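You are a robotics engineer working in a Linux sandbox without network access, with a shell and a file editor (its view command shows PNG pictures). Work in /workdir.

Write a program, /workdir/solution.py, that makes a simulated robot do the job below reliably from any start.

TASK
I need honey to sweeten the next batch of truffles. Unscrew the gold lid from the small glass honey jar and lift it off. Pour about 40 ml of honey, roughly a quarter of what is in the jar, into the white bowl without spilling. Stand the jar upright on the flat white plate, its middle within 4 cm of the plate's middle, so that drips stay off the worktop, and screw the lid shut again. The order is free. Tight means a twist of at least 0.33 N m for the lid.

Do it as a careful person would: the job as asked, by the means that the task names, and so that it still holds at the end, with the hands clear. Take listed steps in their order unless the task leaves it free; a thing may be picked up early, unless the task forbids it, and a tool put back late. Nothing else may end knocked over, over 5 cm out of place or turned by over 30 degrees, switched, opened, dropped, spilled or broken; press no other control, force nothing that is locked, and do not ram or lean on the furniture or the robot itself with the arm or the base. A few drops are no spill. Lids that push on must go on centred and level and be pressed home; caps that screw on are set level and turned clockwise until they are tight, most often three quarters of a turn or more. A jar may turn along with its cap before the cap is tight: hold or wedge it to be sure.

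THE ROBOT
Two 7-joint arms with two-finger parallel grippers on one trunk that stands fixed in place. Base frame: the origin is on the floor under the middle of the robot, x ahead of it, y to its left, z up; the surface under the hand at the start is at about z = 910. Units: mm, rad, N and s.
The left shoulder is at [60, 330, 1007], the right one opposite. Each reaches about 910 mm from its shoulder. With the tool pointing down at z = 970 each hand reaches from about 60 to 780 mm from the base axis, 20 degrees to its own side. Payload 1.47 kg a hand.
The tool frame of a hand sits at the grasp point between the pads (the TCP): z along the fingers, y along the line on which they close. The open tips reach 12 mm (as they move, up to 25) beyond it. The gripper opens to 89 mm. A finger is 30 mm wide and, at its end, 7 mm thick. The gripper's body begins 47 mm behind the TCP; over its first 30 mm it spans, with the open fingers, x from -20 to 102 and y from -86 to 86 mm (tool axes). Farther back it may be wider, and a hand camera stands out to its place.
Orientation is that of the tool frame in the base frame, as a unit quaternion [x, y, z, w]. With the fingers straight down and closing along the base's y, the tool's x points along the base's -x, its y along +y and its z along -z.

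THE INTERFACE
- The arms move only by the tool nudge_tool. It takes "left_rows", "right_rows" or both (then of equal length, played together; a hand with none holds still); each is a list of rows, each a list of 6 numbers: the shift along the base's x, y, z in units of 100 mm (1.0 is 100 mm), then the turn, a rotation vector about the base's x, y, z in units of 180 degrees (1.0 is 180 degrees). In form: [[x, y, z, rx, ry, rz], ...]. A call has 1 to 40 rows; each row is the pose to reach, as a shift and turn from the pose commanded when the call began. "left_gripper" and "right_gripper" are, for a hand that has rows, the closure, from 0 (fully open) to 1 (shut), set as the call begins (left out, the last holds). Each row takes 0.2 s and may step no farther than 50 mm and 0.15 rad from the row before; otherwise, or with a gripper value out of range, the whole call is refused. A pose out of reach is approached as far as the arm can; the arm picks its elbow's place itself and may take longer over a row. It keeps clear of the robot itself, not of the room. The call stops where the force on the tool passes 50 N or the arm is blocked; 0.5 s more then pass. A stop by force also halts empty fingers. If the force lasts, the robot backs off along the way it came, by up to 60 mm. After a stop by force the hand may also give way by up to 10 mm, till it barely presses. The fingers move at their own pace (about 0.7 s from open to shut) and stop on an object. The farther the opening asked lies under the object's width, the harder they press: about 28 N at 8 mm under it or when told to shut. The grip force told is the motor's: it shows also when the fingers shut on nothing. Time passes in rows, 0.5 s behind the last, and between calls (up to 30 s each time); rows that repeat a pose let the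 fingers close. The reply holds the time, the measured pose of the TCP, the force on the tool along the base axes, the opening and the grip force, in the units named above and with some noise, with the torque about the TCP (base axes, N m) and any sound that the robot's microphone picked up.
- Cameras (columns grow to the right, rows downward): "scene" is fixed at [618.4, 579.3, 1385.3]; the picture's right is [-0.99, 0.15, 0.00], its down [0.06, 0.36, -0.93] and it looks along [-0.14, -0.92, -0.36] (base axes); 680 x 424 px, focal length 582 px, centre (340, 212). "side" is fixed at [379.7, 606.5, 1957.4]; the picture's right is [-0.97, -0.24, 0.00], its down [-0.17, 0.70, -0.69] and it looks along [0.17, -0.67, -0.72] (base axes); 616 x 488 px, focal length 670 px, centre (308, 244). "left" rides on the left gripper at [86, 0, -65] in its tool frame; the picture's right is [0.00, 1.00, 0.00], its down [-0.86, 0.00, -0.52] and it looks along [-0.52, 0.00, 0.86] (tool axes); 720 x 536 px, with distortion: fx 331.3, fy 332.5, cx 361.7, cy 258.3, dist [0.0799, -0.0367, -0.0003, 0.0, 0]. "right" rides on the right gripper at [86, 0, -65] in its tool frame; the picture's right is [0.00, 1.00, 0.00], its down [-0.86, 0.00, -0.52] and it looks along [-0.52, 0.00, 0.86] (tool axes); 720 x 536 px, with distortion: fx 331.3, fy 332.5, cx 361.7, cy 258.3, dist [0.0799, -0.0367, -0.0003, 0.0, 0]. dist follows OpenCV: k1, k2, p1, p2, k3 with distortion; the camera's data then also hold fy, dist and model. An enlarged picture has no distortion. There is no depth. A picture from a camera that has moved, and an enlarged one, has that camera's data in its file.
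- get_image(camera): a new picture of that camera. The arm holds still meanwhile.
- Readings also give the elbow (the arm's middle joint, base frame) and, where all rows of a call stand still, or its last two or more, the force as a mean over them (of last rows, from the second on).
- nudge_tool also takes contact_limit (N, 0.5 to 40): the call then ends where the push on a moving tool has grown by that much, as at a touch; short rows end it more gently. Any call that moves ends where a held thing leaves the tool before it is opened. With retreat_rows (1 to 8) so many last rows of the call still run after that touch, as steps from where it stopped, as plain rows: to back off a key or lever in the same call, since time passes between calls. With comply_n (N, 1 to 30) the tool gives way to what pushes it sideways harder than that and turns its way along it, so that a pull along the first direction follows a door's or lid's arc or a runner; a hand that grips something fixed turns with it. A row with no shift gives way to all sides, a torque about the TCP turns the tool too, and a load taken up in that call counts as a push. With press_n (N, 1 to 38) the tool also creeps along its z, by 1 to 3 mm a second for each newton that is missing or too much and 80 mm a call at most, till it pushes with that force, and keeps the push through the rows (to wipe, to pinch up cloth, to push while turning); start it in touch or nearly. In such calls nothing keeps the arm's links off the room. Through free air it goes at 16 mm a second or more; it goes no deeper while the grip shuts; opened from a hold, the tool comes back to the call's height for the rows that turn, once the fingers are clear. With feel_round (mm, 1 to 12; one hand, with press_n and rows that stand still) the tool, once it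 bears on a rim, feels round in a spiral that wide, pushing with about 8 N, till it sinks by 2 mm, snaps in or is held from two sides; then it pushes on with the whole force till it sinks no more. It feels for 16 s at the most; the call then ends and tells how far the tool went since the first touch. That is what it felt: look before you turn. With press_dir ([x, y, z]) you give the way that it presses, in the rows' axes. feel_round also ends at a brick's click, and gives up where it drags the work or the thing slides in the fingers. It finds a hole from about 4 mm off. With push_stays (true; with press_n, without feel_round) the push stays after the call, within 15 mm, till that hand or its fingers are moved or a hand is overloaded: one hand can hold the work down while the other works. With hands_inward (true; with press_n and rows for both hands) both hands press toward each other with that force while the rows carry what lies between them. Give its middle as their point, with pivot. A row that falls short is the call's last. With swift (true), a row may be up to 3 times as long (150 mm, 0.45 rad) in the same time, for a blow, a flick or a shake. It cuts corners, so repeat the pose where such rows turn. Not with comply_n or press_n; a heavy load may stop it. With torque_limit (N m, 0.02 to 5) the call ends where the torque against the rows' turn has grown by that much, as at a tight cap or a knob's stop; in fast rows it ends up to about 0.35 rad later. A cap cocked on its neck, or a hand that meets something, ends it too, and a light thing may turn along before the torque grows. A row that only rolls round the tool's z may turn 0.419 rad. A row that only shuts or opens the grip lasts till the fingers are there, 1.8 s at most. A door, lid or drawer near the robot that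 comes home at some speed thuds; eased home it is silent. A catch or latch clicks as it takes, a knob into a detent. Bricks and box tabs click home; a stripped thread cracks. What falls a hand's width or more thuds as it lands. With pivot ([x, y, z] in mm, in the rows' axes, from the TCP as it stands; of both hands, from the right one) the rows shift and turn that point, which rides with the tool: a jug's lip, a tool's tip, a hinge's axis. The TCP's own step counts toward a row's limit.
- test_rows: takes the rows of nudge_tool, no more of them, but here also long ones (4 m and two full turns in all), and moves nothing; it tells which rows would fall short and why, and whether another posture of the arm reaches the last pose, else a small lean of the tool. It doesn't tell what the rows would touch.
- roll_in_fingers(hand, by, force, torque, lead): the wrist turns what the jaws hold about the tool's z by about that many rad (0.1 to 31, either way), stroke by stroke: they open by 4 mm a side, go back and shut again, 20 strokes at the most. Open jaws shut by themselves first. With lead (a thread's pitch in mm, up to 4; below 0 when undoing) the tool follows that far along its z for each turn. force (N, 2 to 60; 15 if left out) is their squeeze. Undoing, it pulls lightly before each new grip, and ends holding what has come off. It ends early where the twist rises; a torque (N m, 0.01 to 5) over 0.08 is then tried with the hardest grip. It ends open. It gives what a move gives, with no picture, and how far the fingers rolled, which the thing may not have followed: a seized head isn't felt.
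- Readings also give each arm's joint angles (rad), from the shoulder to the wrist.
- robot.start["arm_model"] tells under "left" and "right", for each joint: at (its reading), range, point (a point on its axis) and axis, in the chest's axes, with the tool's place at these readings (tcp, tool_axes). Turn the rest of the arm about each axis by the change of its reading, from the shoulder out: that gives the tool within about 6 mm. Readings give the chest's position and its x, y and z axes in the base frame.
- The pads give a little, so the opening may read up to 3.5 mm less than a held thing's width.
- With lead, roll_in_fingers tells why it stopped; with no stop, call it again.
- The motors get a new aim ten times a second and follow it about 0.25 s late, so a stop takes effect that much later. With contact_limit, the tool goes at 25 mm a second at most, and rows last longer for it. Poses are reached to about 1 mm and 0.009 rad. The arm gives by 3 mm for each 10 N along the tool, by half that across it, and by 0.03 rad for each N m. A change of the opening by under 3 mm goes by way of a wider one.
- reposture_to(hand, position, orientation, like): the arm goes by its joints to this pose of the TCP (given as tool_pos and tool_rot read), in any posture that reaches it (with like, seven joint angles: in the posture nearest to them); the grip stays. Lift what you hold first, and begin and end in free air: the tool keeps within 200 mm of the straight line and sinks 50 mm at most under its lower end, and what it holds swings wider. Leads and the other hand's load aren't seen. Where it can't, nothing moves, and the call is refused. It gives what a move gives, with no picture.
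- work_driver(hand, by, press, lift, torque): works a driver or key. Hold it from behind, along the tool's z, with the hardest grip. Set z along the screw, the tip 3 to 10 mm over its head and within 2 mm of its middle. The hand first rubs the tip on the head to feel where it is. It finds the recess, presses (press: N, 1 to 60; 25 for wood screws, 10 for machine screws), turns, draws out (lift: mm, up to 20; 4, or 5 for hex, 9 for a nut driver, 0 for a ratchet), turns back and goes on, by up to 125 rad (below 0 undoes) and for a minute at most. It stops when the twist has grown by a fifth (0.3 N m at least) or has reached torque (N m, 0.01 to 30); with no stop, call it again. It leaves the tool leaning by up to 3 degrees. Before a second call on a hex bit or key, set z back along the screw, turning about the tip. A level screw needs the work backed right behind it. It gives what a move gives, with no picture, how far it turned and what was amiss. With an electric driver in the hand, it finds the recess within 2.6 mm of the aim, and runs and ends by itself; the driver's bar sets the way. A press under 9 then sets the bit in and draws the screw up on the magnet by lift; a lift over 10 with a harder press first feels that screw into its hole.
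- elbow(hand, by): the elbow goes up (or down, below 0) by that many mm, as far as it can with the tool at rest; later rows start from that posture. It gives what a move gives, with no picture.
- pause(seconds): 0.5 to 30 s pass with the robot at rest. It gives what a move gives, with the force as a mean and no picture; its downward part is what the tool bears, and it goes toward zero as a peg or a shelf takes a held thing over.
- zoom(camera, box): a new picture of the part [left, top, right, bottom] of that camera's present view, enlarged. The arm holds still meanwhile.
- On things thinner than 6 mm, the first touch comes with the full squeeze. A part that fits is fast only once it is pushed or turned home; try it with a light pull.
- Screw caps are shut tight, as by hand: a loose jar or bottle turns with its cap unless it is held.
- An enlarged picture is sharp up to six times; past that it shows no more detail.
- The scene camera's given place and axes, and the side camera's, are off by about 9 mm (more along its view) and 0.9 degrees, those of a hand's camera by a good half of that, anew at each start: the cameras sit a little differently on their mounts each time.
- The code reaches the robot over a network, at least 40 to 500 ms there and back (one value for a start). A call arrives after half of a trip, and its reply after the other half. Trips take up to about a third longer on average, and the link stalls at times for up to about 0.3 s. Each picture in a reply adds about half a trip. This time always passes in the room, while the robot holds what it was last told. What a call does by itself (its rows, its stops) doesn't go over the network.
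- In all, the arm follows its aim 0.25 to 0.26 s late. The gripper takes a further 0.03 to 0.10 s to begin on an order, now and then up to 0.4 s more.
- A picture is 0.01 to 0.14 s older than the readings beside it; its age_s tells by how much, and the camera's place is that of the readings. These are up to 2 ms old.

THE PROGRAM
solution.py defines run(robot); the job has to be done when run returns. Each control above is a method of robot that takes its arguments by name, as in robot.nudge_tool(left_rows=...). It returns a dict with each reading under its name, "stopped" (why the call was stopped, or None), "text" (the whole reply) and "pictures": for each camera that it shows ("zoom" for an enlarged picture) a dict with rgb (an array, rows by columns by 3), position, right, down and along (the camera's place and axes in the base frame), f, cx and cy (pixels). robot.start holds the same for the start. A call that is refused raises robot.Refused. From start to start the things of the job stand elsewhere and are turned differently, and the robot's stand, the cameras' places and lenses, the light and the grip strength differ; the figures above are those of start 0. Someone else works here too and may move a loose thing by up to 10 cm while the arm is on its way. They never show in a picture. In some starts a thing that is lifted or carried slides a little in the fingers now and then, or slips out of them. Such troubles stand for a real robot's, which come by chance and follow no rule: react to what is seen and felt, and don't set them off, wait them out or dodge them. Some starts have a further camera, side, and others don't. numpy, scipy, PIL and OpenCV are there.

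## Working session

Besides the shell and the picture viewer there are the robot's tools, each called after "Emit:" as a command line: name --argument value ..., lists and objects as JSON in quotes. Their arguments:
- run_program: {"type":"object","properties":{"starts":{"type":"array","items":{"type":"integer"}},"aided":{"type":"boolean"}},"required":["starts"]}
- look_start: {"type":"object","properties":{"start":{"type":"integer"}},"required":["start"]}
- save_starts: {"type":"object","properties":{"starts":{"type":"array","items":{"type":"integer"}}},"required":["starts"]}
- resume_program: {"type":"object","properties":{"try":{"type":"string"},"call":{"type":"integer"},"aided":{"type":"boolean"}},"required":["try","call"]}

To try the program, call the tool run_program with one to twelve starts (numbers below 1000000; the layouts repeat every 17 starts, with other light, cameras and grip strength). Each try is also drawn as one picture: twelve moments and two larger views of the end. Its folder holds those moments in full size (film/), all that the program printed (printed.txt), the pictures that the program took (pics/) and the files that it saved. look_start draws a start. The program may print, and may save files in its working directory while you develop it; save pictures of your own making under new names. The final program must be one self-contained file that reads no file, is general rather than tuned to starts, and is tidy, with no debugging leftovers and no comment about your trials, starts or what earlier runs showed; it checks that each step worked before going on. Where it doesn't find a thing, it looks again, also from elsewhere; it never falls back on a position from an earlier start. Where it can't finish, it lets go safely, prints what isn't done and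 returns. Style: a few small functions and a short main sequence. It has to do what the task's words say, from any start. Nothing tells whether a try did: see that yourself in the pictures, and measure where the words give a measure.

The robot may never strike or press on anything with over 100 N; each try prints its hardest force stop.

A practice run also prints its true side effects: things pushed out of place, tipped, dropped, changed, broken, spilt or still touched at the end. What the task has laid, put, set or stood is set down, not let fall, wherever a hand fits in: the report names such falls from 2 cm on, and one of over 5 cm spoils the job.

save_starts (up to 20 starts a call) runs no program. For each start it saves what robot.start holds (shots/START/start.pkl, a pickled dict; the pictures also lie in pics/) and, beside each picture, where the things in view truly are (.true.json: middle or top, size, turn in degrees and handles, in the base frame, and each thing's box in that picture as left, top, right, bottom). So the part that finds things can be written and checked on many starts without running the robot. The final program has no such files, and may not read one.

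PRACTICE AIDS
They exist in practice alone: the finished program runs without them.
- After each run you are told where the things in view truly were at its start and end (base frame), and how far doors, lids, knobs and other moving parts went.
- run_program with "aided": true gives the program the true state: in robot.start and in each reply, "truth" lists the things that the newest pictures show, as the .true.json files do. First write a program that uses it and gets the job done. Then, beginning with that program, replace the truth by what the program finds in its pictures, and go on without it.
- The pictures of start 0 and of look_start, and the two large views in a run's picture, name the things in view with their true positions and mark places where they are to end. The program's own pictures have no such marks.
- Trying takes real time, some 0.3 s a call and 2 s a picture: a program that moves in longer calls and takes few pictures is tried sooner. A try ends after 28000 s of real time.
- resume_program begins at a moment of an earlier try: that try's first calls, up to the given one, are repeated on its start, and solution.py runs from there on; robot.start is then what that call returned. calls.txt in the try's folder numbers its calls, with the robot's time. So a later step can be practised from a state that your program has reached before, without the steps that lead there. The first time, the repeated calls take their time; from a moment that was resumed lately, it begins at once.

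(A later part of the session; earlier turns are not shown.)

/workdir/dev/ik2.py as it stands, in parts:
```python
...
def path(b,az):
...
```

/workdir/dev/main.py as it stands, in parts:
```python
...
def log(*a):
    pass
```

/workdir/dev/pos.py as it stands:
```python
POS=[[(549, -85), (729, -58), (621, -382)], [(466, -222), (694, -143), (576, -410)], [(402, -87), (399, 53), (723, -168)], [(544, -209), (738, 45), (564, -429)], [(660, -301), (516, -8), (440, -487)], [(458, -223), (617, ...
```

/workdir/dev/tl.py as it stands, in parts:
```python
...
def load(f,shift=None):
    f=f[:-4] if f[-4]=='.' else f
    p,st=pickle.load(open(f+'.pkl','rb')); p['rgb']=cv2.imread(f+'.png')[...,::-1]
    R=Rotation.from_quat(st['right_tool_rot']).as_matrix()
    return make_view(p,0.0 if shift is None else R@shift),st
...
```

```bash
cd /workdir; cat > dev/inhand.py <<'EOF'
import sys,re,pickle; sys.path.insert(0,'/workdir/dev')
import numpy as np
from scipy.spatial.transform import Rotation as Ro
np.set_printoptions(precision=0,suppress=True,floatmode='fixed')
for d in sys.argv[1:]:
    print('==',d); last={}
    for l in open(d+'/log.txt'):
        m=re.match(r'\[(\d+)\] tNone get_image',l)
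        if 'held thing left' in l or 'sound' in l.lower() or 'heard' in l.lower(): print('   ',n,l.strip()[:110])
        k=re.match(r'\[(\d+)\]',l)
        if k: n=k.group(1)
        if not m: continue
        _,st=pickle.load(open(f'{d}/v{int(n):03d}.pkl','rb'))
        for name,h in (('honey jar','left'),('lid','right')):
            g=re.search(name+r' \[(.*?)\] tilt (\S+) yaw (\S+);',l)
            if not g or st[h+'_grasp_force']<8: last.pop(name,None) if g else 0; continue
            R=Ro.from_quat(st[h+'_tool_rot']).as_matrix(); rel=(np.array(g.group(1).split(','),float)-st[h+'_tool_pos'])@R
            if name not in last or np.abs(rel-last[name]).max()>1.8:
                print('   ',n,f"t{st['t']}",name,'in',h,rel.round(),'tilt',g.group(2),'w',st[h+'_width']); last[name]=rel
EOF
python3 dev/inhand.py runs/020_start{28,31,34,36,39} | cut -c1-120; echo; for s in 29 30 32 33 35 37 38; do python3 dev/inhand.py runs/020_start$s | wc -l; done | tr '\n' ' '
```

```text
== runs/020_start28
    18 t31.7 lid in right [-2. -0. 13.] tilt 1 w 58.4
    25 t41.4 honey jar in left [-6.  1.  2.] tilt 1 w 69.7
    32 t69.9 lid in right [-0. -0. 10.] tilt 0 w 58.4
    83 t235.1 honey jar in left [-6.  0. -2.] tilt 2 w 68.3
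    91 t255.6 honey jar in left [-6.  0. -5.] tilt 2 w 67.1
    100 t267.7 lid in right [0. 1. 9.] tilt 1 w 59.0
== runs/020_start31
    15 stopped in row 5 (right hand): the held thing left the tool; the commanded pose is now the measured one
    32 t46.2 lid in right [ 1. -1. 11.] tilt 0 w 58.0
    38 t55.0 honey jar in left [-6. -0. -1.] tilt 0 w 69.1
    43 t80.6 lid in right [ 1.  0. 11.] tilt 0 w 58.0
    46 t86.5 honey jar in left [-4. -0. -0.] tilt 1 w 68.6
    46 t86.5 lid in right [-1.  0.  4.] tilt 43 w 58.0
    82 t195.9 lid in right [-1.  1. -8.] tilt 2 w 57.4
    92 t269.4 honey jar in left [-3. -0. -3.] tilt 1 w 67.2
    106 t297.7 lid in right [ 0.  0. 12.] tilt 1 w 59.0
== runs/020_start34
    17 t32.6 lid in right [-1. -1. 10.] tilt 0 w 58.9
    23 t42.5 honey jar in left [-7.  0. -0.] tilt 0 w 67.6
    28 t69.4 lid in right [-1. -0. 10.] tilt 0 w 58.8
    34 t82.6 honey jar in left [-4. -0.  0.] tilt 2 w 67.3
    66 t192.9 honey jar in left [-0. -0. -1.] tilt 6 w 67.3
    76 t219.2 lid in right [-2.  0.  3.] tilt 1 w 58.4
    93 t292.6 lid in right [ 1. -0. 12.] tilt 3 w 59.8
== runs/020_start36
    17 t28.5 lid in right [0. 0. 9.] tilt 1 w 58.9
    23 t38.1 honey jar in left [-6. -0. -1.] tilt 1 w 67.6
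    28 t64.1 lid in right [ 1.  0. 10.] tilt 0 w 58.6
    31 t70.5 lid in right [-0. -0.  7.] tilt 42 w 58.4
    67 t184.2 lid in right [-1. -0. -5.] tilt 1 w 57.8
    76 t212.9 lid in right [ -1.   1. -11.] tilt 1 w 57.8
    77 heard: thud
    79 t236.1 honey jar in left [-3.  0. -1.] tilt 19 w 67.1
== runs/020_start39
    17 t26.8 lid in right [-1.  0. 11.] tilt 0 w 59.0
    23 t35.7 honey jar in left [-6.  0.  0.] tilt 0 w 68.7
    28 t61.1 lid in right [-0.  0.  6.] tilt 0 w 58.7
    114 t298.4 lid in right [-0.  0. 10.] tilt 1 w 58.4

5 7 6 5 5 5 6 
```

```bash
cd /workdir; cat dev/main.py
```

```text
import cv2
import numpy as np
from scipy.ndimage import binary_fill_holes, map_coordinates
from scipy.optimize import least_squares
from scipy.spatial.transform import Rotation

CAPPER, HOLDER = "right", "left"
SHOULDER = {"left": np.array([60.0, 330.0]), "right": np.array([60.0, -330.0])}
CAMERA = np.array([86.0, 0.0, -65.0])
CLEAR_RAY = np.array([-0.26, 0.0, 0.966])
UP = np.array([0.0, 0.0, 1.0])
TABLE = 910.0

LID = dict(name="jar", colour="gold", top=99, profile=[(28.5, 0), (29.7, 2), (29.7, 14)])
BOWL = dict(name="bowl", colour="white", top=68, profile=[(75.6, 1), (71.5, 18), (61.5, 38), (48, 53)])
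PLATE = dict(name="plate", colour="white", top=20, profile=[(100.7, 1)])
PLATE_FLOOR = 6.0

WORK = np.array([470.0, -70.0, 1171.0])
HOLD_DEPTH = 57.0
HOLDER_WAIT = np.array([520.0, 150.0, 1135.0])
NEARBY = np.array([(0, 0), (70, 0), (0, 80), (0, -80)])
SEARCH = [(560, -250), (560, -20), (500, -470), (720, -150), (400, -100), (380, -400), (680, 80)]

AMOUNT = 40.0
NEWTONS_PER_ML = 1.42 * 9.81e-3
DRY_TILT, POUR_TILT, ML_PER_DEGREE = 55.0, 75.2, 6.5
TIGHT = 0.6

ANGLES = np.linspace(0, 2 * np.pi, 72, endpoint=False)
NORMALS = np.c_[np.cos(ANGLES), np.sin(ANGLES)]
CIRCLE = np.array([[np.cos(a), np.sin(a), 0] for a in np.linspace(0, 2 * np.pi, 180, endpoint=False)])


class Failure(Exception):
    pass


def rolled(rot, degrees):
    return rot @ Rotation.from_euler("z", degrees, degrees=True).as_matrix()


def frame(azimuth, lean):
    return Rotation.from_euler("ZYX", [azimuth, -lean, 180], degrees=True).as_matrix()


def side_frame(azimuth):
    return rolled(frame(azimuth, 90), 180)


SIDE = side_frame(-75)


def bearing(hand, point):
    d = np.asarray(point)[:2] - SHOULDER[hand]
    return np.degrees(np.arctan2(d[1], d[0])), np.linalg.norm(d)


def lean_for(point, margin=0):
    return float(np.clip((bearing(CAPPER, point)[1] + margin - 580) / 5, 0, 40))


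def grip_point(top, rot):
    return top + UP * (8 * np.hypot(*rot[:2, 2]) - 7) - 10 * rot[:, 2]


def carry_pose(spot, height, lean):
    rot = frame(bearing(CAPPER, spot)[0], lean)
    return grip_point(np.r_[spot[:2], height], rot), rot


def view_pose(spot, rot=None):
    if rot is None:
        azimuth, distance = bearing(CAPPER, spot)
        rot = frame(azimuth, np.interp(distance, [300, 700], [0, 40]))
    return np.r_[spot[:2], TABLE + 15] - rot @ (340 * CLEAR_RAY + CAMERA), rot


def pour_pose(bowl, tilt):
    azimuth, distance = bearing(HOLDER, bowl)
    rot = rolled(side_frame(azimuth - np.interp(distance, [350, 600, 880], [55, 40, 27])), -tilt)
    pos = bowl - rot @ [-54, 25, 0]
    pos[2] = np.interp(tilt, [0, 30, 60], [1120, 1105, 1080])
    return pos, rot


def colour_maps(rgb):
    img = cv2.GaussianBlur(rgb.astype(np.float32), (0, 0), 0.7) + 1
    grey = img.mean(2)
    usable = (grey > np.median(grey)) & (img.max(2) < 250)
    img /= np.median(img[usable] / grey[usable][:, None], axis=0)
    honey = (img[..., :2].min(2) - img[..., 2]) / (img.max(2) + 15)
    bridged = cv2.morphologyEx(honey, cv2.MORPH_CLOSE, cv2.getStructuringElement(cv2.MORPH_ELLIPSE, (15, 15)))
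    gold = np.where(rgb.max(2) > 245, bridged, honey)
    gold = np.where(binary_fill_holes(gold > 0.25), np.maximum(gold, 0.3), gold).clip(0, 0.4)
    white = img.min(2) / 255
    return dict(honey=honey, white=white, is_white=np.clip(white * 5 - 1.8, 0, 1),
                gold=gold, is_gold=np.clip(gold * 10 - 2, 0, 1))


def make_view(picture, shift=0.0):
    view = {key: np.asarray(value) for key, value in picture.items()}
    return {**view, **colour_maps(view["rgb"]), "position": view["position"] + shift}


def project(view, points):
    d = np.asarray(points, float) - view["position"]
    depth = np.maximum(d @ view["along"], 1.0)
    x, y = d @ view["right"] / depth, d @ view["down"] / depth
    r2 = np.minimum(x * x + y * y, 2.2)
    k = 1 + view["dist"][0] * r2 + view["dist"][1] * r2 ** 2
    return np.stack([view["cx"] + view["f"] * x * k, view["cy"] + view["fy"] * y * k], -1)


def sample(image, pixels, outside=np.nan):
    return map_coordinates(image, [pixels[..., 1], pixels[..., 0]], order=1, cval=outside)


def outline(view, profile, top, rot=np.eye(3)):
    points = np.vstack([CIRCLE * radius - UP * depth for radius, depth in profile])
    pixels = project(view, top + points @ rot.T)
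    return pixels[np.argmax(pixels @ NORMALS.T, axis=0)]


def edges(image, pixels, reach):
    steps = np.arange(-reach - 1, reach + 1.1, 0.25)
    values = sample(image, pixels[:, None] + steps[:, None] * NORMALS[:, None])
    drop = np.nan_to_num(values[:, :-8] - values[:, 8:])
    return pixels + steps[4:-4][drop.argmax(1), None] * NORMALS, drop.max(1) > 0.07


def fit_outline(image, model, guess, spread):
    params = guess = np.array(guess, float)
    for reach in (12, 6, 4):
        found, seen = edges(image, model(params), reach)
        if seen.sum() < 15:
            return params, 0.0
        fit = least_squares(
            lambda d: np.r_[((model(guess + d) - found) * NORMALS).sum(1)[seen], d / spread],
            params - guess, loss="cauchy", max_nfev=20)
        params = guess + fit.x
    return params, np.sum(np.abs(fit.fun[:seen.sum()]) < 1.2) / len(seen)


def fit_thing(view, thing, guess):
    return fit_outline(view[thing["colour"]], lambda top: outline(view, thing["profile"], top), guess, [50, 50, 3])


def candidates(view, thing, height, cell=3.0):
    xs, ys = np.arange(200, 950, cell), np.arange(-800, 350, cell)
    grid = np.stack(np.broadcast_arrays(xs[:, None], ys, height), -1)
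    mask = sample(view["is_" + thing["colour"]], project(view, grid), 0.3)
    radius = thing["profile"][0][0] / cell
    size = int(radius) + 8
    gap = np.hypot(*np.mgrid[-size:size + 1, -size:size + 1]) - radius
    inner, outer = (gap > -7) & (gap < -1), (gap > 2) & (gap < 7)
    score = cv2.filter2D(mask, -1, inner / inner.sum() - outer / outer.sum())
    for _ in range(3):
        i, j = np.unravel_index(score.argmax(), score.shape)
        yield grid[i, j], score[i, j]
        cv2.circle(score, (int(j), int(i)), int(radius), 0, -1)


def locate(view, thing, height=None, need=0.5):
    height = height or TABLE + thing["top"]
    best = None
    for guess, score in candidates(view, thing, height):
        top, match = fit_thing(view, thing, guess)
        quality = score * match * np.exp(-((top[2] - height) / 30) ** 2)
        if quality > .15: log("cand", thing["name"], top, round(score, 2), round(match, 2), round(quality, 2))
        if quality > need:
            best, need = top, quality
    return best


def confirm(view, thing, expected, within):
    top, match = fit_thing(view, thing, expected)
    log("confirm", thing["name"], top, top - expected, round(match, 2))
    return top if match > 0.4 and np.linalg.norm(top - expected) < within else None


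def puddle_radius(view, bowl):
    (x, y, radius), match = fit_outline(
        view["honey"], lambda p: outline(view, [(p[2], 0)], np.r_[p[:2], TABLE + 14]),
        np.r_[bowl[:2], 36], [10, 10, 20])
    log("puddle", np.round([x - bowl[0], y - bowl[1]], 1), round(radius, 2), round(match, 2))
    return radius if match > 0.45 else 0.0


def first_sight(robot, thing):
    for hand in (CAPPER, HOLDER):
        top = locate(make_view(robot.start["pictures"][hand]), thing)
        if top is not None:
            return top
    return None


class Rig:
    def __init__(self, robot):
        self.robot, self.state = robot, robot.start
        self.camera_shift = np.zeros(3)
        self.seen = {thing["name"]: first_sight(robot, thing) for thing in (LID, BOWL, PLATE)}
        self.lid_in_holder = -HOLD_DEPTH * np.eye(3)[0]
        self.opening = None

    def do(self, control, **args):
        self.state = getattr(self.robot, control)(**args)
        return self.state

    def pose(self, hand):
        return (np.array(self.state[hand + "_tool_pos"]),
                Rotation.from_quat(self.state[hand + "_tool_rot"]).as_matrix())

    def steer(self, hand, pos, rot=None, step=35, turn=0.14, **options):
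        here, now = self.pose(hand)
        shift = pos - here
        twist = np.zeros(3) if rot is None else Rotation.from_matrix(rot @ now.T).as_rotvec()
        if np.linalg.norm(twist) > 2.5 and abs(self.state[hand + "_joint angles"][6] + twist @ now[:, 2]) > 3:
            twist *= 1 - 2 * np.pi / np.linalg.norm(twist)
        count = int(max(np.linalg.norm(shift) / step, np.linalg.norm(twist) / turn)) + 1
        rows = np.outer(np.arange(1, min(count, 40) + 1) / count, np.r_[shift / 100, twist / np.pi])
        return self.do("nudge_tool", **{hand + "_rows": rows.tolist()}, **options)["stopped"]

    def move(self, hand, pos, rot=None, within=4.0, **options):
        for _ in range(4):
            stopped = self.steer(hand, pos, rot, **options)
            if stopped:
                raise Failure(f"the {hand} hand was stopped: {stopped}")
            here, now = self.pose(hand)
            miss = np.linalg.norm(here - pos) + 4 * (rot is not None and np.linalg.norm(now - rot) > 0.04)
            if miss < within:
                return
        if miss > 4:
            raise Failure(f"the {hand} hand does not reach {np.round(pos)}")

    def shift(self, hand, by, **options):
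        return self.steer(hand, self.pose(hand)[0] + by, **options)

    def grip(self, hand, closure):
        self.do("nudge_tool", **{hand + "_rows": [[0.0] * 6], hand + "_gripper": closure})

    def holds(self, hand):
        return self.state[hand + "_grasp_force"] > 8 and 48 < self.state[hand + "_width"] < 75

    def lean(self):
        return np.degrees(np.arccos(min(1.0, -self.pose(CAPPER)[1][2, 2])))

    def look(self, hand=CAPPER):
        picture = self.robot.get_image(camera=hand)["pictures"][hand]
        return make_view(picture, self.pose(hand)[1] @ self.camera_shift * (hand == CAPPER))


def get_ready(rig):
    for hand, pos, rot, joints in (
            (HOLDER, HOLDER_WAIT + 40 * UP, SIDE, [0.3, -0.1, -0.4, 2.3, 1.6, 1.4, 0.9]),
            (CAPPER, np.array([430.0, -260.0, 1170.0]), frame(10, 25), [0.1, -0.5, 0.1, 2.1, 0.0, 1.2, 0.0])):
        rig.do("reposture_to", hand=hand, position=pos.tolist(), like=joints,
               orientation=Rotation.from_matrix(rot).as_quat().tolist())


def find(rig, thing, pose_for=view_pose, need=0.5):
    hint = rig.seen[thing["name"]]
    for spot in ([] if hint is None else list(hint[:2] + NEARBY)) + SEARCH:
        rig.steer(CAPPER, *pose_for(spot))
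        top = locate(rig.look(), thing, need=need)
        if top is not None:
            rig.seen[thing["name"]] = top
            return top
    raise Failure(f"the {thing['name']} was not found")


def aim_at_lid(rig, top, rot):
    hover = grip_point(top, rot) - 70 * rot[:, 2]
    rows, seen = [], []
    for roll in (0, -65, 65):
        rig.move(CAPPER, hover, rolled(rot, roll), turn=0.14 if roll == 0 else 0.3)
        spot = locate(rig.look(), LID)
        if spot is not None and np.linalg.norm(spot - top) < 30:
            rows.append(np.c_[np.eye(3)[:, :2], -rig.pose(CAPPER)[1]])
            seen.append(spot - UP * (TABLE + LID["top"]))
        elif roll == 0:
            break
    if len(rows) < 2:
        return None
    rows, seen = np.vstack(rows), np.hstack(seen)
    answer = np.linalg.lstsq(rows, seen, rcond=None)[0]
    log("aim", answer, rows @ answer - seen)
    if np.abs(rows @ answer - seen).max() > 4:
        return None
    rig.camera_shift += answer[2:]
    return np.r_[answer[:2], TABLE + LID["top"]]


def grip_lid(rig, top, rot):
    rig.move(CAPPER, grip_point(top, rot) - 50 * rot[:, 2], rot)
    stopped = rig.steer(CAPPER, grip_point(top, rot), rot, step=6, contact_limit=10)
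    if stopped or confirm(rig.look(), LID, top, 8) is None:
        return False
    rig.grip(CAPPER, 1)
    return rig.holds(CAPPER)


def pick_jar(rig):
    for _ in range(5):
        rough = find(rig, LID)
        rot = frame(bearing(CAPPER, rough)[0], lean_for(rough))
        top = aim_at_lid(rig, rough, rot)
        if top is not None and grip_lid(rig, top, rot):
            rig.shift(CAPPER, 95 * UP, step=20)
            if rig.holds(CAPPER):
                return
        rig.grip(CAPPER, 0)
        rig.steer(CAPPER, grip_point(rough, rot) - 70 * rot[:, 2])
    raise Failure("the jar could not be picked up")


def lid_near(rig, expected):
    view = rig.look()
    top = locate(view, LID, expected[2], need=0.25)
    top = confirm(view, LID, expected if top is None else top, 15)
    return top if top is not None and np.linalg.norm(top - expected) < 25 else expected


def hand_over(rig):
    rot = frame(15, rig.lean())
    rig.move(CAPPER, grip_point(WORK, rot), rot)
    hold = lid_near(rig, WORK) - UP * HOLD_DEPTH
    rig.move(HOLDER, hold - 80 * SIDE[:, 2], SIDE, within=2)
    rig.look(HOLDER)
    if rig.steer(HOLDER, hold, SIDE, step=6, contact_limit=8):
        raise Failure("the holding hand met something on its way to the jar")
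    rig.grip(HOLDER, 1)
    if not rig.holds(HOLDER):
        raise Failure("the holding hand missed the jar")


def straddle_lid(rig, lean):
    rig.grip(CAPPER, 0.12)
    pos, held = rig.pose(HOLDER)
    top = lid_near(rig, pos + held @ rig.lid_in_holder)
    rig.lid_in_holder = (top - pos) @ held
    log('lid in holder', rig.lid_in_holder)
    rot = frame(15, lean)
    rig.move(CAPPER, grip_point(top, rot), rot, within=1.5)


def unscrew(rig):
    for _ in range(3):
        straddle_lid(rig, 0)
        rig.look(HOLDER)
        reply = rig.do("roll_in_fingers", hand=CAPPER, by=-9, force=28, torque=2, lead=-3)
        if "come off" in (reply["stopped"] or "") and rig.holds(CAPPER):
            return
    raise Failure("the lid did not come off")


def open_jar(rig):
    get_ready(rig)
    pick_jar(rig)
    hand_over(rig)
    unscrew(rig)
    (pos, rot), (holder, held) = rig.pose(CAPPER), rig.pose(HOLDER)
    rig.move(CAPPER, pos + 55 * UP, step=15)
    lifted = rig.pose(CAPPER)[0]
    rig.opening = dict(tool=(pos - holder) @ held, rot=rot, lid=lid_near(rig, lifted - 4 * UP) - lifted)
    rig.move(HOLDER, HOLDER_WAIT, SIDE)


def reach_over_bowl(rig):
    for _ in range(5):
        hint = rig.seen["bowl"] if rig.seen["bowl"] is not None else find(rig, BOWL)
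        rig.steer(CAPPER, *view_pose(hint, frame(72, 42)))
        bowl = rig.seen["bowl"] = locate(rig.look(), BOWL)
        if bowl is not None and np.linalg.norm(bowl - hint) < 30:
            for tilt in (0, 30, DRY_TILT):
                rig.move(HOLDER, *pour_pose(bowl, tilt), step=25, turn=0.1)
                if tilt == 0: rig.look(HOLDER)
            if confirm(rig.look(), BOWL, bowl, 10) is not None:
                return bowl
            withdraw_jar(rig, bowl)
    raise Failure("the jar could not be brought over the bowl")


def withdraw_jar(rig, bowl):
    for tilt in (30, 0):
        rig.move(HOLDER, *pour_pose(bowl, tilt), turn=0.1)
    rig.move(HOLDER, HOLDER_WAIT, SIDE)


def weigh(rig):
    return -rig.do("pause", seconds=30)[HOLDER + "_mean force"][2] / NEWTONS_PER_ML


def tip_jar(rig, bowl, limit):
    for tilt in limit - np.array([10.5, 8.5, 6.5, 4.5, 2.5, 1.2, 0]):
        view = rig.look()
        in_place = confirm(view, BOWL, bowl, 10) is not None
        puddle_radius(view, bowl)
        if not in_place:
            break
        rig.steer(HOLDER, *pour_pose(bowl, tilt), turn=0.05)
        rig.do("pause", seconds=2.5)
        log('tilt', np.degrees(np.arccos(-rig.pose(HOLDER)[1][2, 0])))
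    rig.move(HOLDER, *pour_pose(bowl, DRY_TILT), turn=0.1)
    return in_place


def pour(rig):
    if rig.opening is None:
        raise Failure("the jar is not open")
    bowl = reach_over_bowl(rig)
    full, poured, limit = weigh(rig), 0.0, POUR_TILT
    for _ in range(4):
        if not tip_jar(rig, bowl, limit):
            withdraw_jar(rig, bowl)
            bowl = reach_over_bowl(rig)
            continue
        poured = full - weigh(rig)
        print(f"full {full:.1f} limit {limit:.1f} poured {poured:.1f} r {puddle_radius(rig.look(), bowl):.1f}")
        if poured > AMOUNT - 6 or full < 100:
            break
        limit += min(AMOUNT - poured, 15) / ML_PER_DEGREE
    withdraw_jar(rig, bowl)
    rig.look(HOLDER)


def seat_lid(rig):
    rot = rig.opening["rot"]
    rig.move(CAPPER, grip_point(WORK, rot) + 65 * UP, rot)
    above = rig.pose(CAPPER)[0]
    slid = lid_near(rig, above + rig.opening["lid"]) - above - rig.opening["lid"]
    rig.move(HOLDER, WORK - UP * HOLD_DEPTH, SIDE, step=25)
    rig.look(HOLDER)
    holder, held = rig.pose(HOLDER)
    mouth = holder + held @ rig.opening["tool"] - slid
    rig.move(CAPPER, mouth + 9 * UP, rot, within=0.8, step=15)
    rig.shift(CAPPER, -25 * UP, step=2, contact_limit=3)
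    print('slid', slid, 'touched', rig.pose(CAPPER)[0] - mouth - rig.pose(HOLDER)[0] + holder, end=' ')
    rig.do("nudge_tool", right_rows=[[0.0] * 6] * 3, press_n=4, feel_round=5)
    print('felt', rig.pose(CAPPER)[0] - mouth - rig.pose(HOLDER)[0] + holder)
    rig.look()


def lid_is_fast(rig):
    rig.grip(CAPPER, 1)
    pos = rig.pose(CAPPER)[0]
    fast = rig.holds(CAPPER) and rig.shift(CAPPER, 8 * UP, step=1, contact_limit=4)
    log('pull', rig.pose(CAPPER)[0] - pos)
    rig.steer(CAPPER, pos)
    return bool(fast)


def close_jar(rig):
    if rig.opening is None:
        return
    seat_lid(rig)
    turned = 0.0
    for _ in range(5):
        reply = rig.do("roll_in_fingers", hand=CAPPER, by=12, force=28, torque=TIGHT, lead=3)
        turned += reply["fingers rolled"]
        print('rolled', reply['fingers rolled'], bool(reply['stopped']), end=' ')
        if reply["stopped"] and reply["fingers rolled"] < 1 and turned > 3 and lid_is_fast(rig):
            rig.opening = None
            return
        straddle_lid(rig, 0)
    raise Failure("the lid did not get tight")


def take_back(rig, lean):
    straddle_lid(rig, lean)
    rig.grip(CAPPER, 1)
    if not rig.holds(CAPPER):
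        raise Failure("the lid was missed")
    rig.grip(HOLDER, 0)
    rig.move(HOLDER, rig.pose(HOLDER)[0] - 80 * SIDE[:, 2], SIDE)
    rig.move(HOLDER, HOLDER_WAIT + 40 * UP, SIDE)


def set_down(rig, drop):
    if not rig.shift(CAPPER, -drop * UP, step=3, contact_limit=4):
        raise Failure("no support was felt")
    rig.grip(CAPPER, 0)
    rig.shift(CAPPER, -70 * rig.pose(CAPPER)[1][:, 2])


def place_jar(rig):
    lean = 30 if rig.seen["plate"] is None else lean_for(rig.seen["plate"], 100)
    take_back(rig, lean)
    standing = TABLE + PLATE_FLOOR + LID["top"]
    for _ in range(4):
        plate = find(rig, PLATE, lambda spot: carry_pose(spot, WORK[2], lean), need=0.25)
        rig.move(CAPPER, *carry_pose(plate, standing + 95, lean))
        rig.move(CAPPER, *carry_pose(plate, standing + 25, lean), step=20)
        if confirm(rig.look(), PLATE, plate, 12) is not None:
            break
        rig.shift(CAPPER, 100 * UP)
    set_down(rig, 45)
    view = rig.look()
    print(locate(view, PLATE), locate(view, LID, standing))


def run(robot):
    rig = Rig(robot)
    for task, step in (("open the jar", open_jar), ("pour the honey", pour),
                       ("screw the lid shut", close_jar), ("stand the jar on the plate", place_jar)):
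        try:
            step(rig)
        except (Failure, robot.Refused) as error:
            print(f"Not done: {task}: {error}")
            return


def log(*a):
    pass
```

```bash
cd /workdir; cat dev/dbg.py; echo ------; cat dev/r1.py; echo ------; cat dev/inhand.py; echo -----; cat dev/tl.py; echo ----; cat dev/mont.py; echo; ls dev runs; nproc
```

```text
import pickle as _pk
np.set_printoptions(precision=1, suppress=True, linewidth=220)
_f = open('log.txt', 'w', buffering=1)
def log(*a): print('   #', *a, file=_f)
_n = [0]
class _Proxy:
    def __init__(s, robot): s._r = robot; s.start = robot.start; s.Refused = robot.Refused
    def __getattr__(s, control):
        def call(**args):
            o = getattr(s._r, control)(**args); _n[0] += 1
            a = {k: (len(v) if 'rows' in k else v) for k, v in args.items() if k not in ('position', 'orientation', 'like')}
            t = f"[{_n[0]}] t{o.get('t')} {control} {a}"
            if control in ('get_image', 'zoom'):
                p = list(o['pictures'].values())[0]
                cv2.imwrite(f'v{_n[0]:03d}.png', p['rgb'][..., ::-1])
                _pk.dump(({k: v for k, v in p.items() if k != 'rgb'}, {k: v for k, v in s._last.items() if k not in ('pictures', 'arm_model')}), open(f'v{_n[0]:03d}.pkl', 'wb'))
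                print(t, *[f"{x['name']} {x['centre']} tilt {x.get('tilt')} yaw {x.get('yaw')};" for x in o.get('truth', []) if x['name'] in ('lid', 'honey jar', 'cereal bowl') and 'centre' in x], file=_f); return o
            if 'left_tool_pos' not in o:
                print(t, o['text'], file=_f); return o
            s._last = o
            for h in ('left', 'right'):
                t += f"\n      {h[0].upper()} p{o[h+'_tool_pos']} F{o.get(h+'_mean force', o[h+'_ft_force'])} T{o[h+'_ft_torque']} w{o[h+'_width']} g{o[h+'_grasp_force']} q{np.round(o[h+'_joint angles'],1)}"
            extra = [l for l in o['text'].split('\n') if l and not l.startswith(('t:', 'left_', 'right_', 'chest', 'head')) and 'joints allow' not in l]
            print(t, *extra, sep='\n      ', file=_f)
            return o
        return call
_init = Rig.__init__
def _init2(self, robot):
    p = _Proxy(robot); p._last = robot.start; _init(self, p)
Rig.__init__ = _init2
------

def run(robot):
    rig = Rig.__new__(Rig); rig.robot = _Proxy(robot); rig.robot._last = robot.start; rig.state = robot.start; rig.camera_shift = np.zeros(3)
    rig.grip(CAPPER, 0)
    for spot in [(560, -250), (630, -120), (560, -20)]:
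        rig.steer(CAPPER, *view_pose(spot)); rig.look()
    for az in (0, 80, -80):
        rig.steer(CAPPER, np.array([640., -120, 1060]), frame(az, 0 if az else 10), turn=.14); rig.look()
------
import sys,re,pickle; sys.path.insert(0,'/workdir/dev')
import numpy as np
from scipy.spatial.transform import Rotation as Ro
np.set_printoptions(precision=0,suppress=True,floatmode='fixed')
for d in sys.argv[1:]:
    print('==',d); last={}
    for l in open(d+'/log.txt'):
        m=re.match(r'\[(\d+)\] tNone get_image',l)
        if 'held thing left' in l or 'sound' in l.lower() or 'heard' in l.lower(): print('   ',n,l.strip()[:110])
        k=re.match(r'\[(\d+)\]',l)
        if k: n=k.group(1)
        if not m: continue
        _,st=pickle.load(open(f'{d}/v{int(n):03d}.pkl','rb'))
        for name,h in (('honey jar','left'),('lid','right')):
            g=re.search(name+r' \[(.*?)\] tilt (\S+) yaw (\S+);',l)
            if not g or st[h+'_grasp_force']<8: last.pop(name,None) if g else 0; continue
            R=Ro.from_quat(st[h+'_tool_rot']).as_matrix(); rel=(np.array(g.group(1).split(','),float)-st[h+'_tool_pos'])@R
            if name not in last or np.abs(rel-last[name]).max()>1.8:
                print('   ',n,f"t{st['t']}",name,'in',h,rel.round(),'tilt',g.group(2),'w',st[h+'_width']); last[name]=rel
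-----
import sys,pickle,glob,json,os; sys.path.insert(0,'/workdir/dev')
import numpy as np, cv2
import main
from main import *
from pos import POS
np.set_printoptions(precision=1,suppress=True,linewidth=220)
def load(f,shift=None):
    f=f[:-4] if f[-4]=='.' else f
    p,st=pickle.load(open(f+'.pkl','rb')); p['rgb']=cv2.imread(f+'.png')[...,::-1]
    R=Rotation.from_quat(st['right_tool_rot']).as_matrix()
    return make_view(p,0.0 if shift is None else R@shift),st
def tile(v,curves,top,half=100,key='gold',size=380):
    u=project(v,top).round().astype(int); out=[]
    for im in (v['rgb'][...,::-1], np.repeat(np.clip(v[key]*(500 if key=='gold' else 255),0,255).astype(np.uint8)[...,None],3,2)):
        im=np.pad(im,((300,300),(300,300),(0,0)))
        c=cv2.resize(im[u[1]-half+300:u[1]+half+300,u[0]-half+300:u[0]+half+300],(size,size),interpolation=cv2.INTER_CUBIC).copy()
        for cur in curves:
            for p in cur: cv2.circle(c,tuple(((p-u+half+.5)*size/(2*half)).round().astype(int)),1,(255,0,0),-1)
        out.append(c)
    return np.vstack(out)
----
import sys,cv2,numpy as np
def mont(files,out,cols,w=None):
    ims=[cv2.imread(f) for f in files]
    w=w or ims[0].shape[1]
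    h=max(int(i.shape[0]*w/i.shape[1]) for i in ims)
    T=[]
    for f,i in zip(files,ims):
        r=cv2.resize(i,(w,int(i.shape[0]*w/i.shape[1])),interpolation=cv2.INTER_AREA)
        t=np.zeros((h,w,3),np.uint8);t[:r.shape[0]]=r
        cv2.putText(t,f[-34:],(3,14),0,0.45,(0,255,0),1)
        T.append(t)
    while len(T)%cols:T.append(np.zeros((h,w,3),np.uint8))
    cv2.imwrite(out,np.vstack([np.hstack(T[i:i+cols]) for i in range(0,len(T),cols)]))
if __name__=='__main__':
    mont(sys.argv[4:],sys.argv[1],int(sys.argv[2]),int(sys.argv[3]))

dev:
crop.py
dbg.py
e1.py
e2.py
e3.py
e4.py
e5.py
e6.py
e7.py
fz.py
fz2.py
ik2.py
ik3.py
ik4.py
inhand.py
kin.py
lib.py
m.png
m1.png
m2.png
main.py
main_v1.py
main_v2.py
mont.py
ov.py
pos.py
r1.py
see.py
t2.py
t3.py
t4.py
t5.py
t_see.py
tl.py
undef.py
x1.py
x2.py
x3.py

runs:
002_start0
003_start0
004_start0
005_start0
006_start0
007_start0
008_start0
009_start0
010_start0
011_start0
012_start0
013_start1
013_start11
013_start12
013_start15
013_start2
013_start3
013_start4
013_start5
013_start6
013_start7
013_start8
013_start9
014_start15
015_start15
015_start2
015_start7
015_start9
016_start12
016_start15
016_start2
016_start7
017_start20
017_start21
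017_start22
017_start23
018_start24
018_start25
018_start26
018_start27
019_start27
020_start28
020_start29
020_start30
020_start31
020_start32
020_start33
020_start34
020_start35
020_start36
020_start37
020_start38
020_start39
2
```

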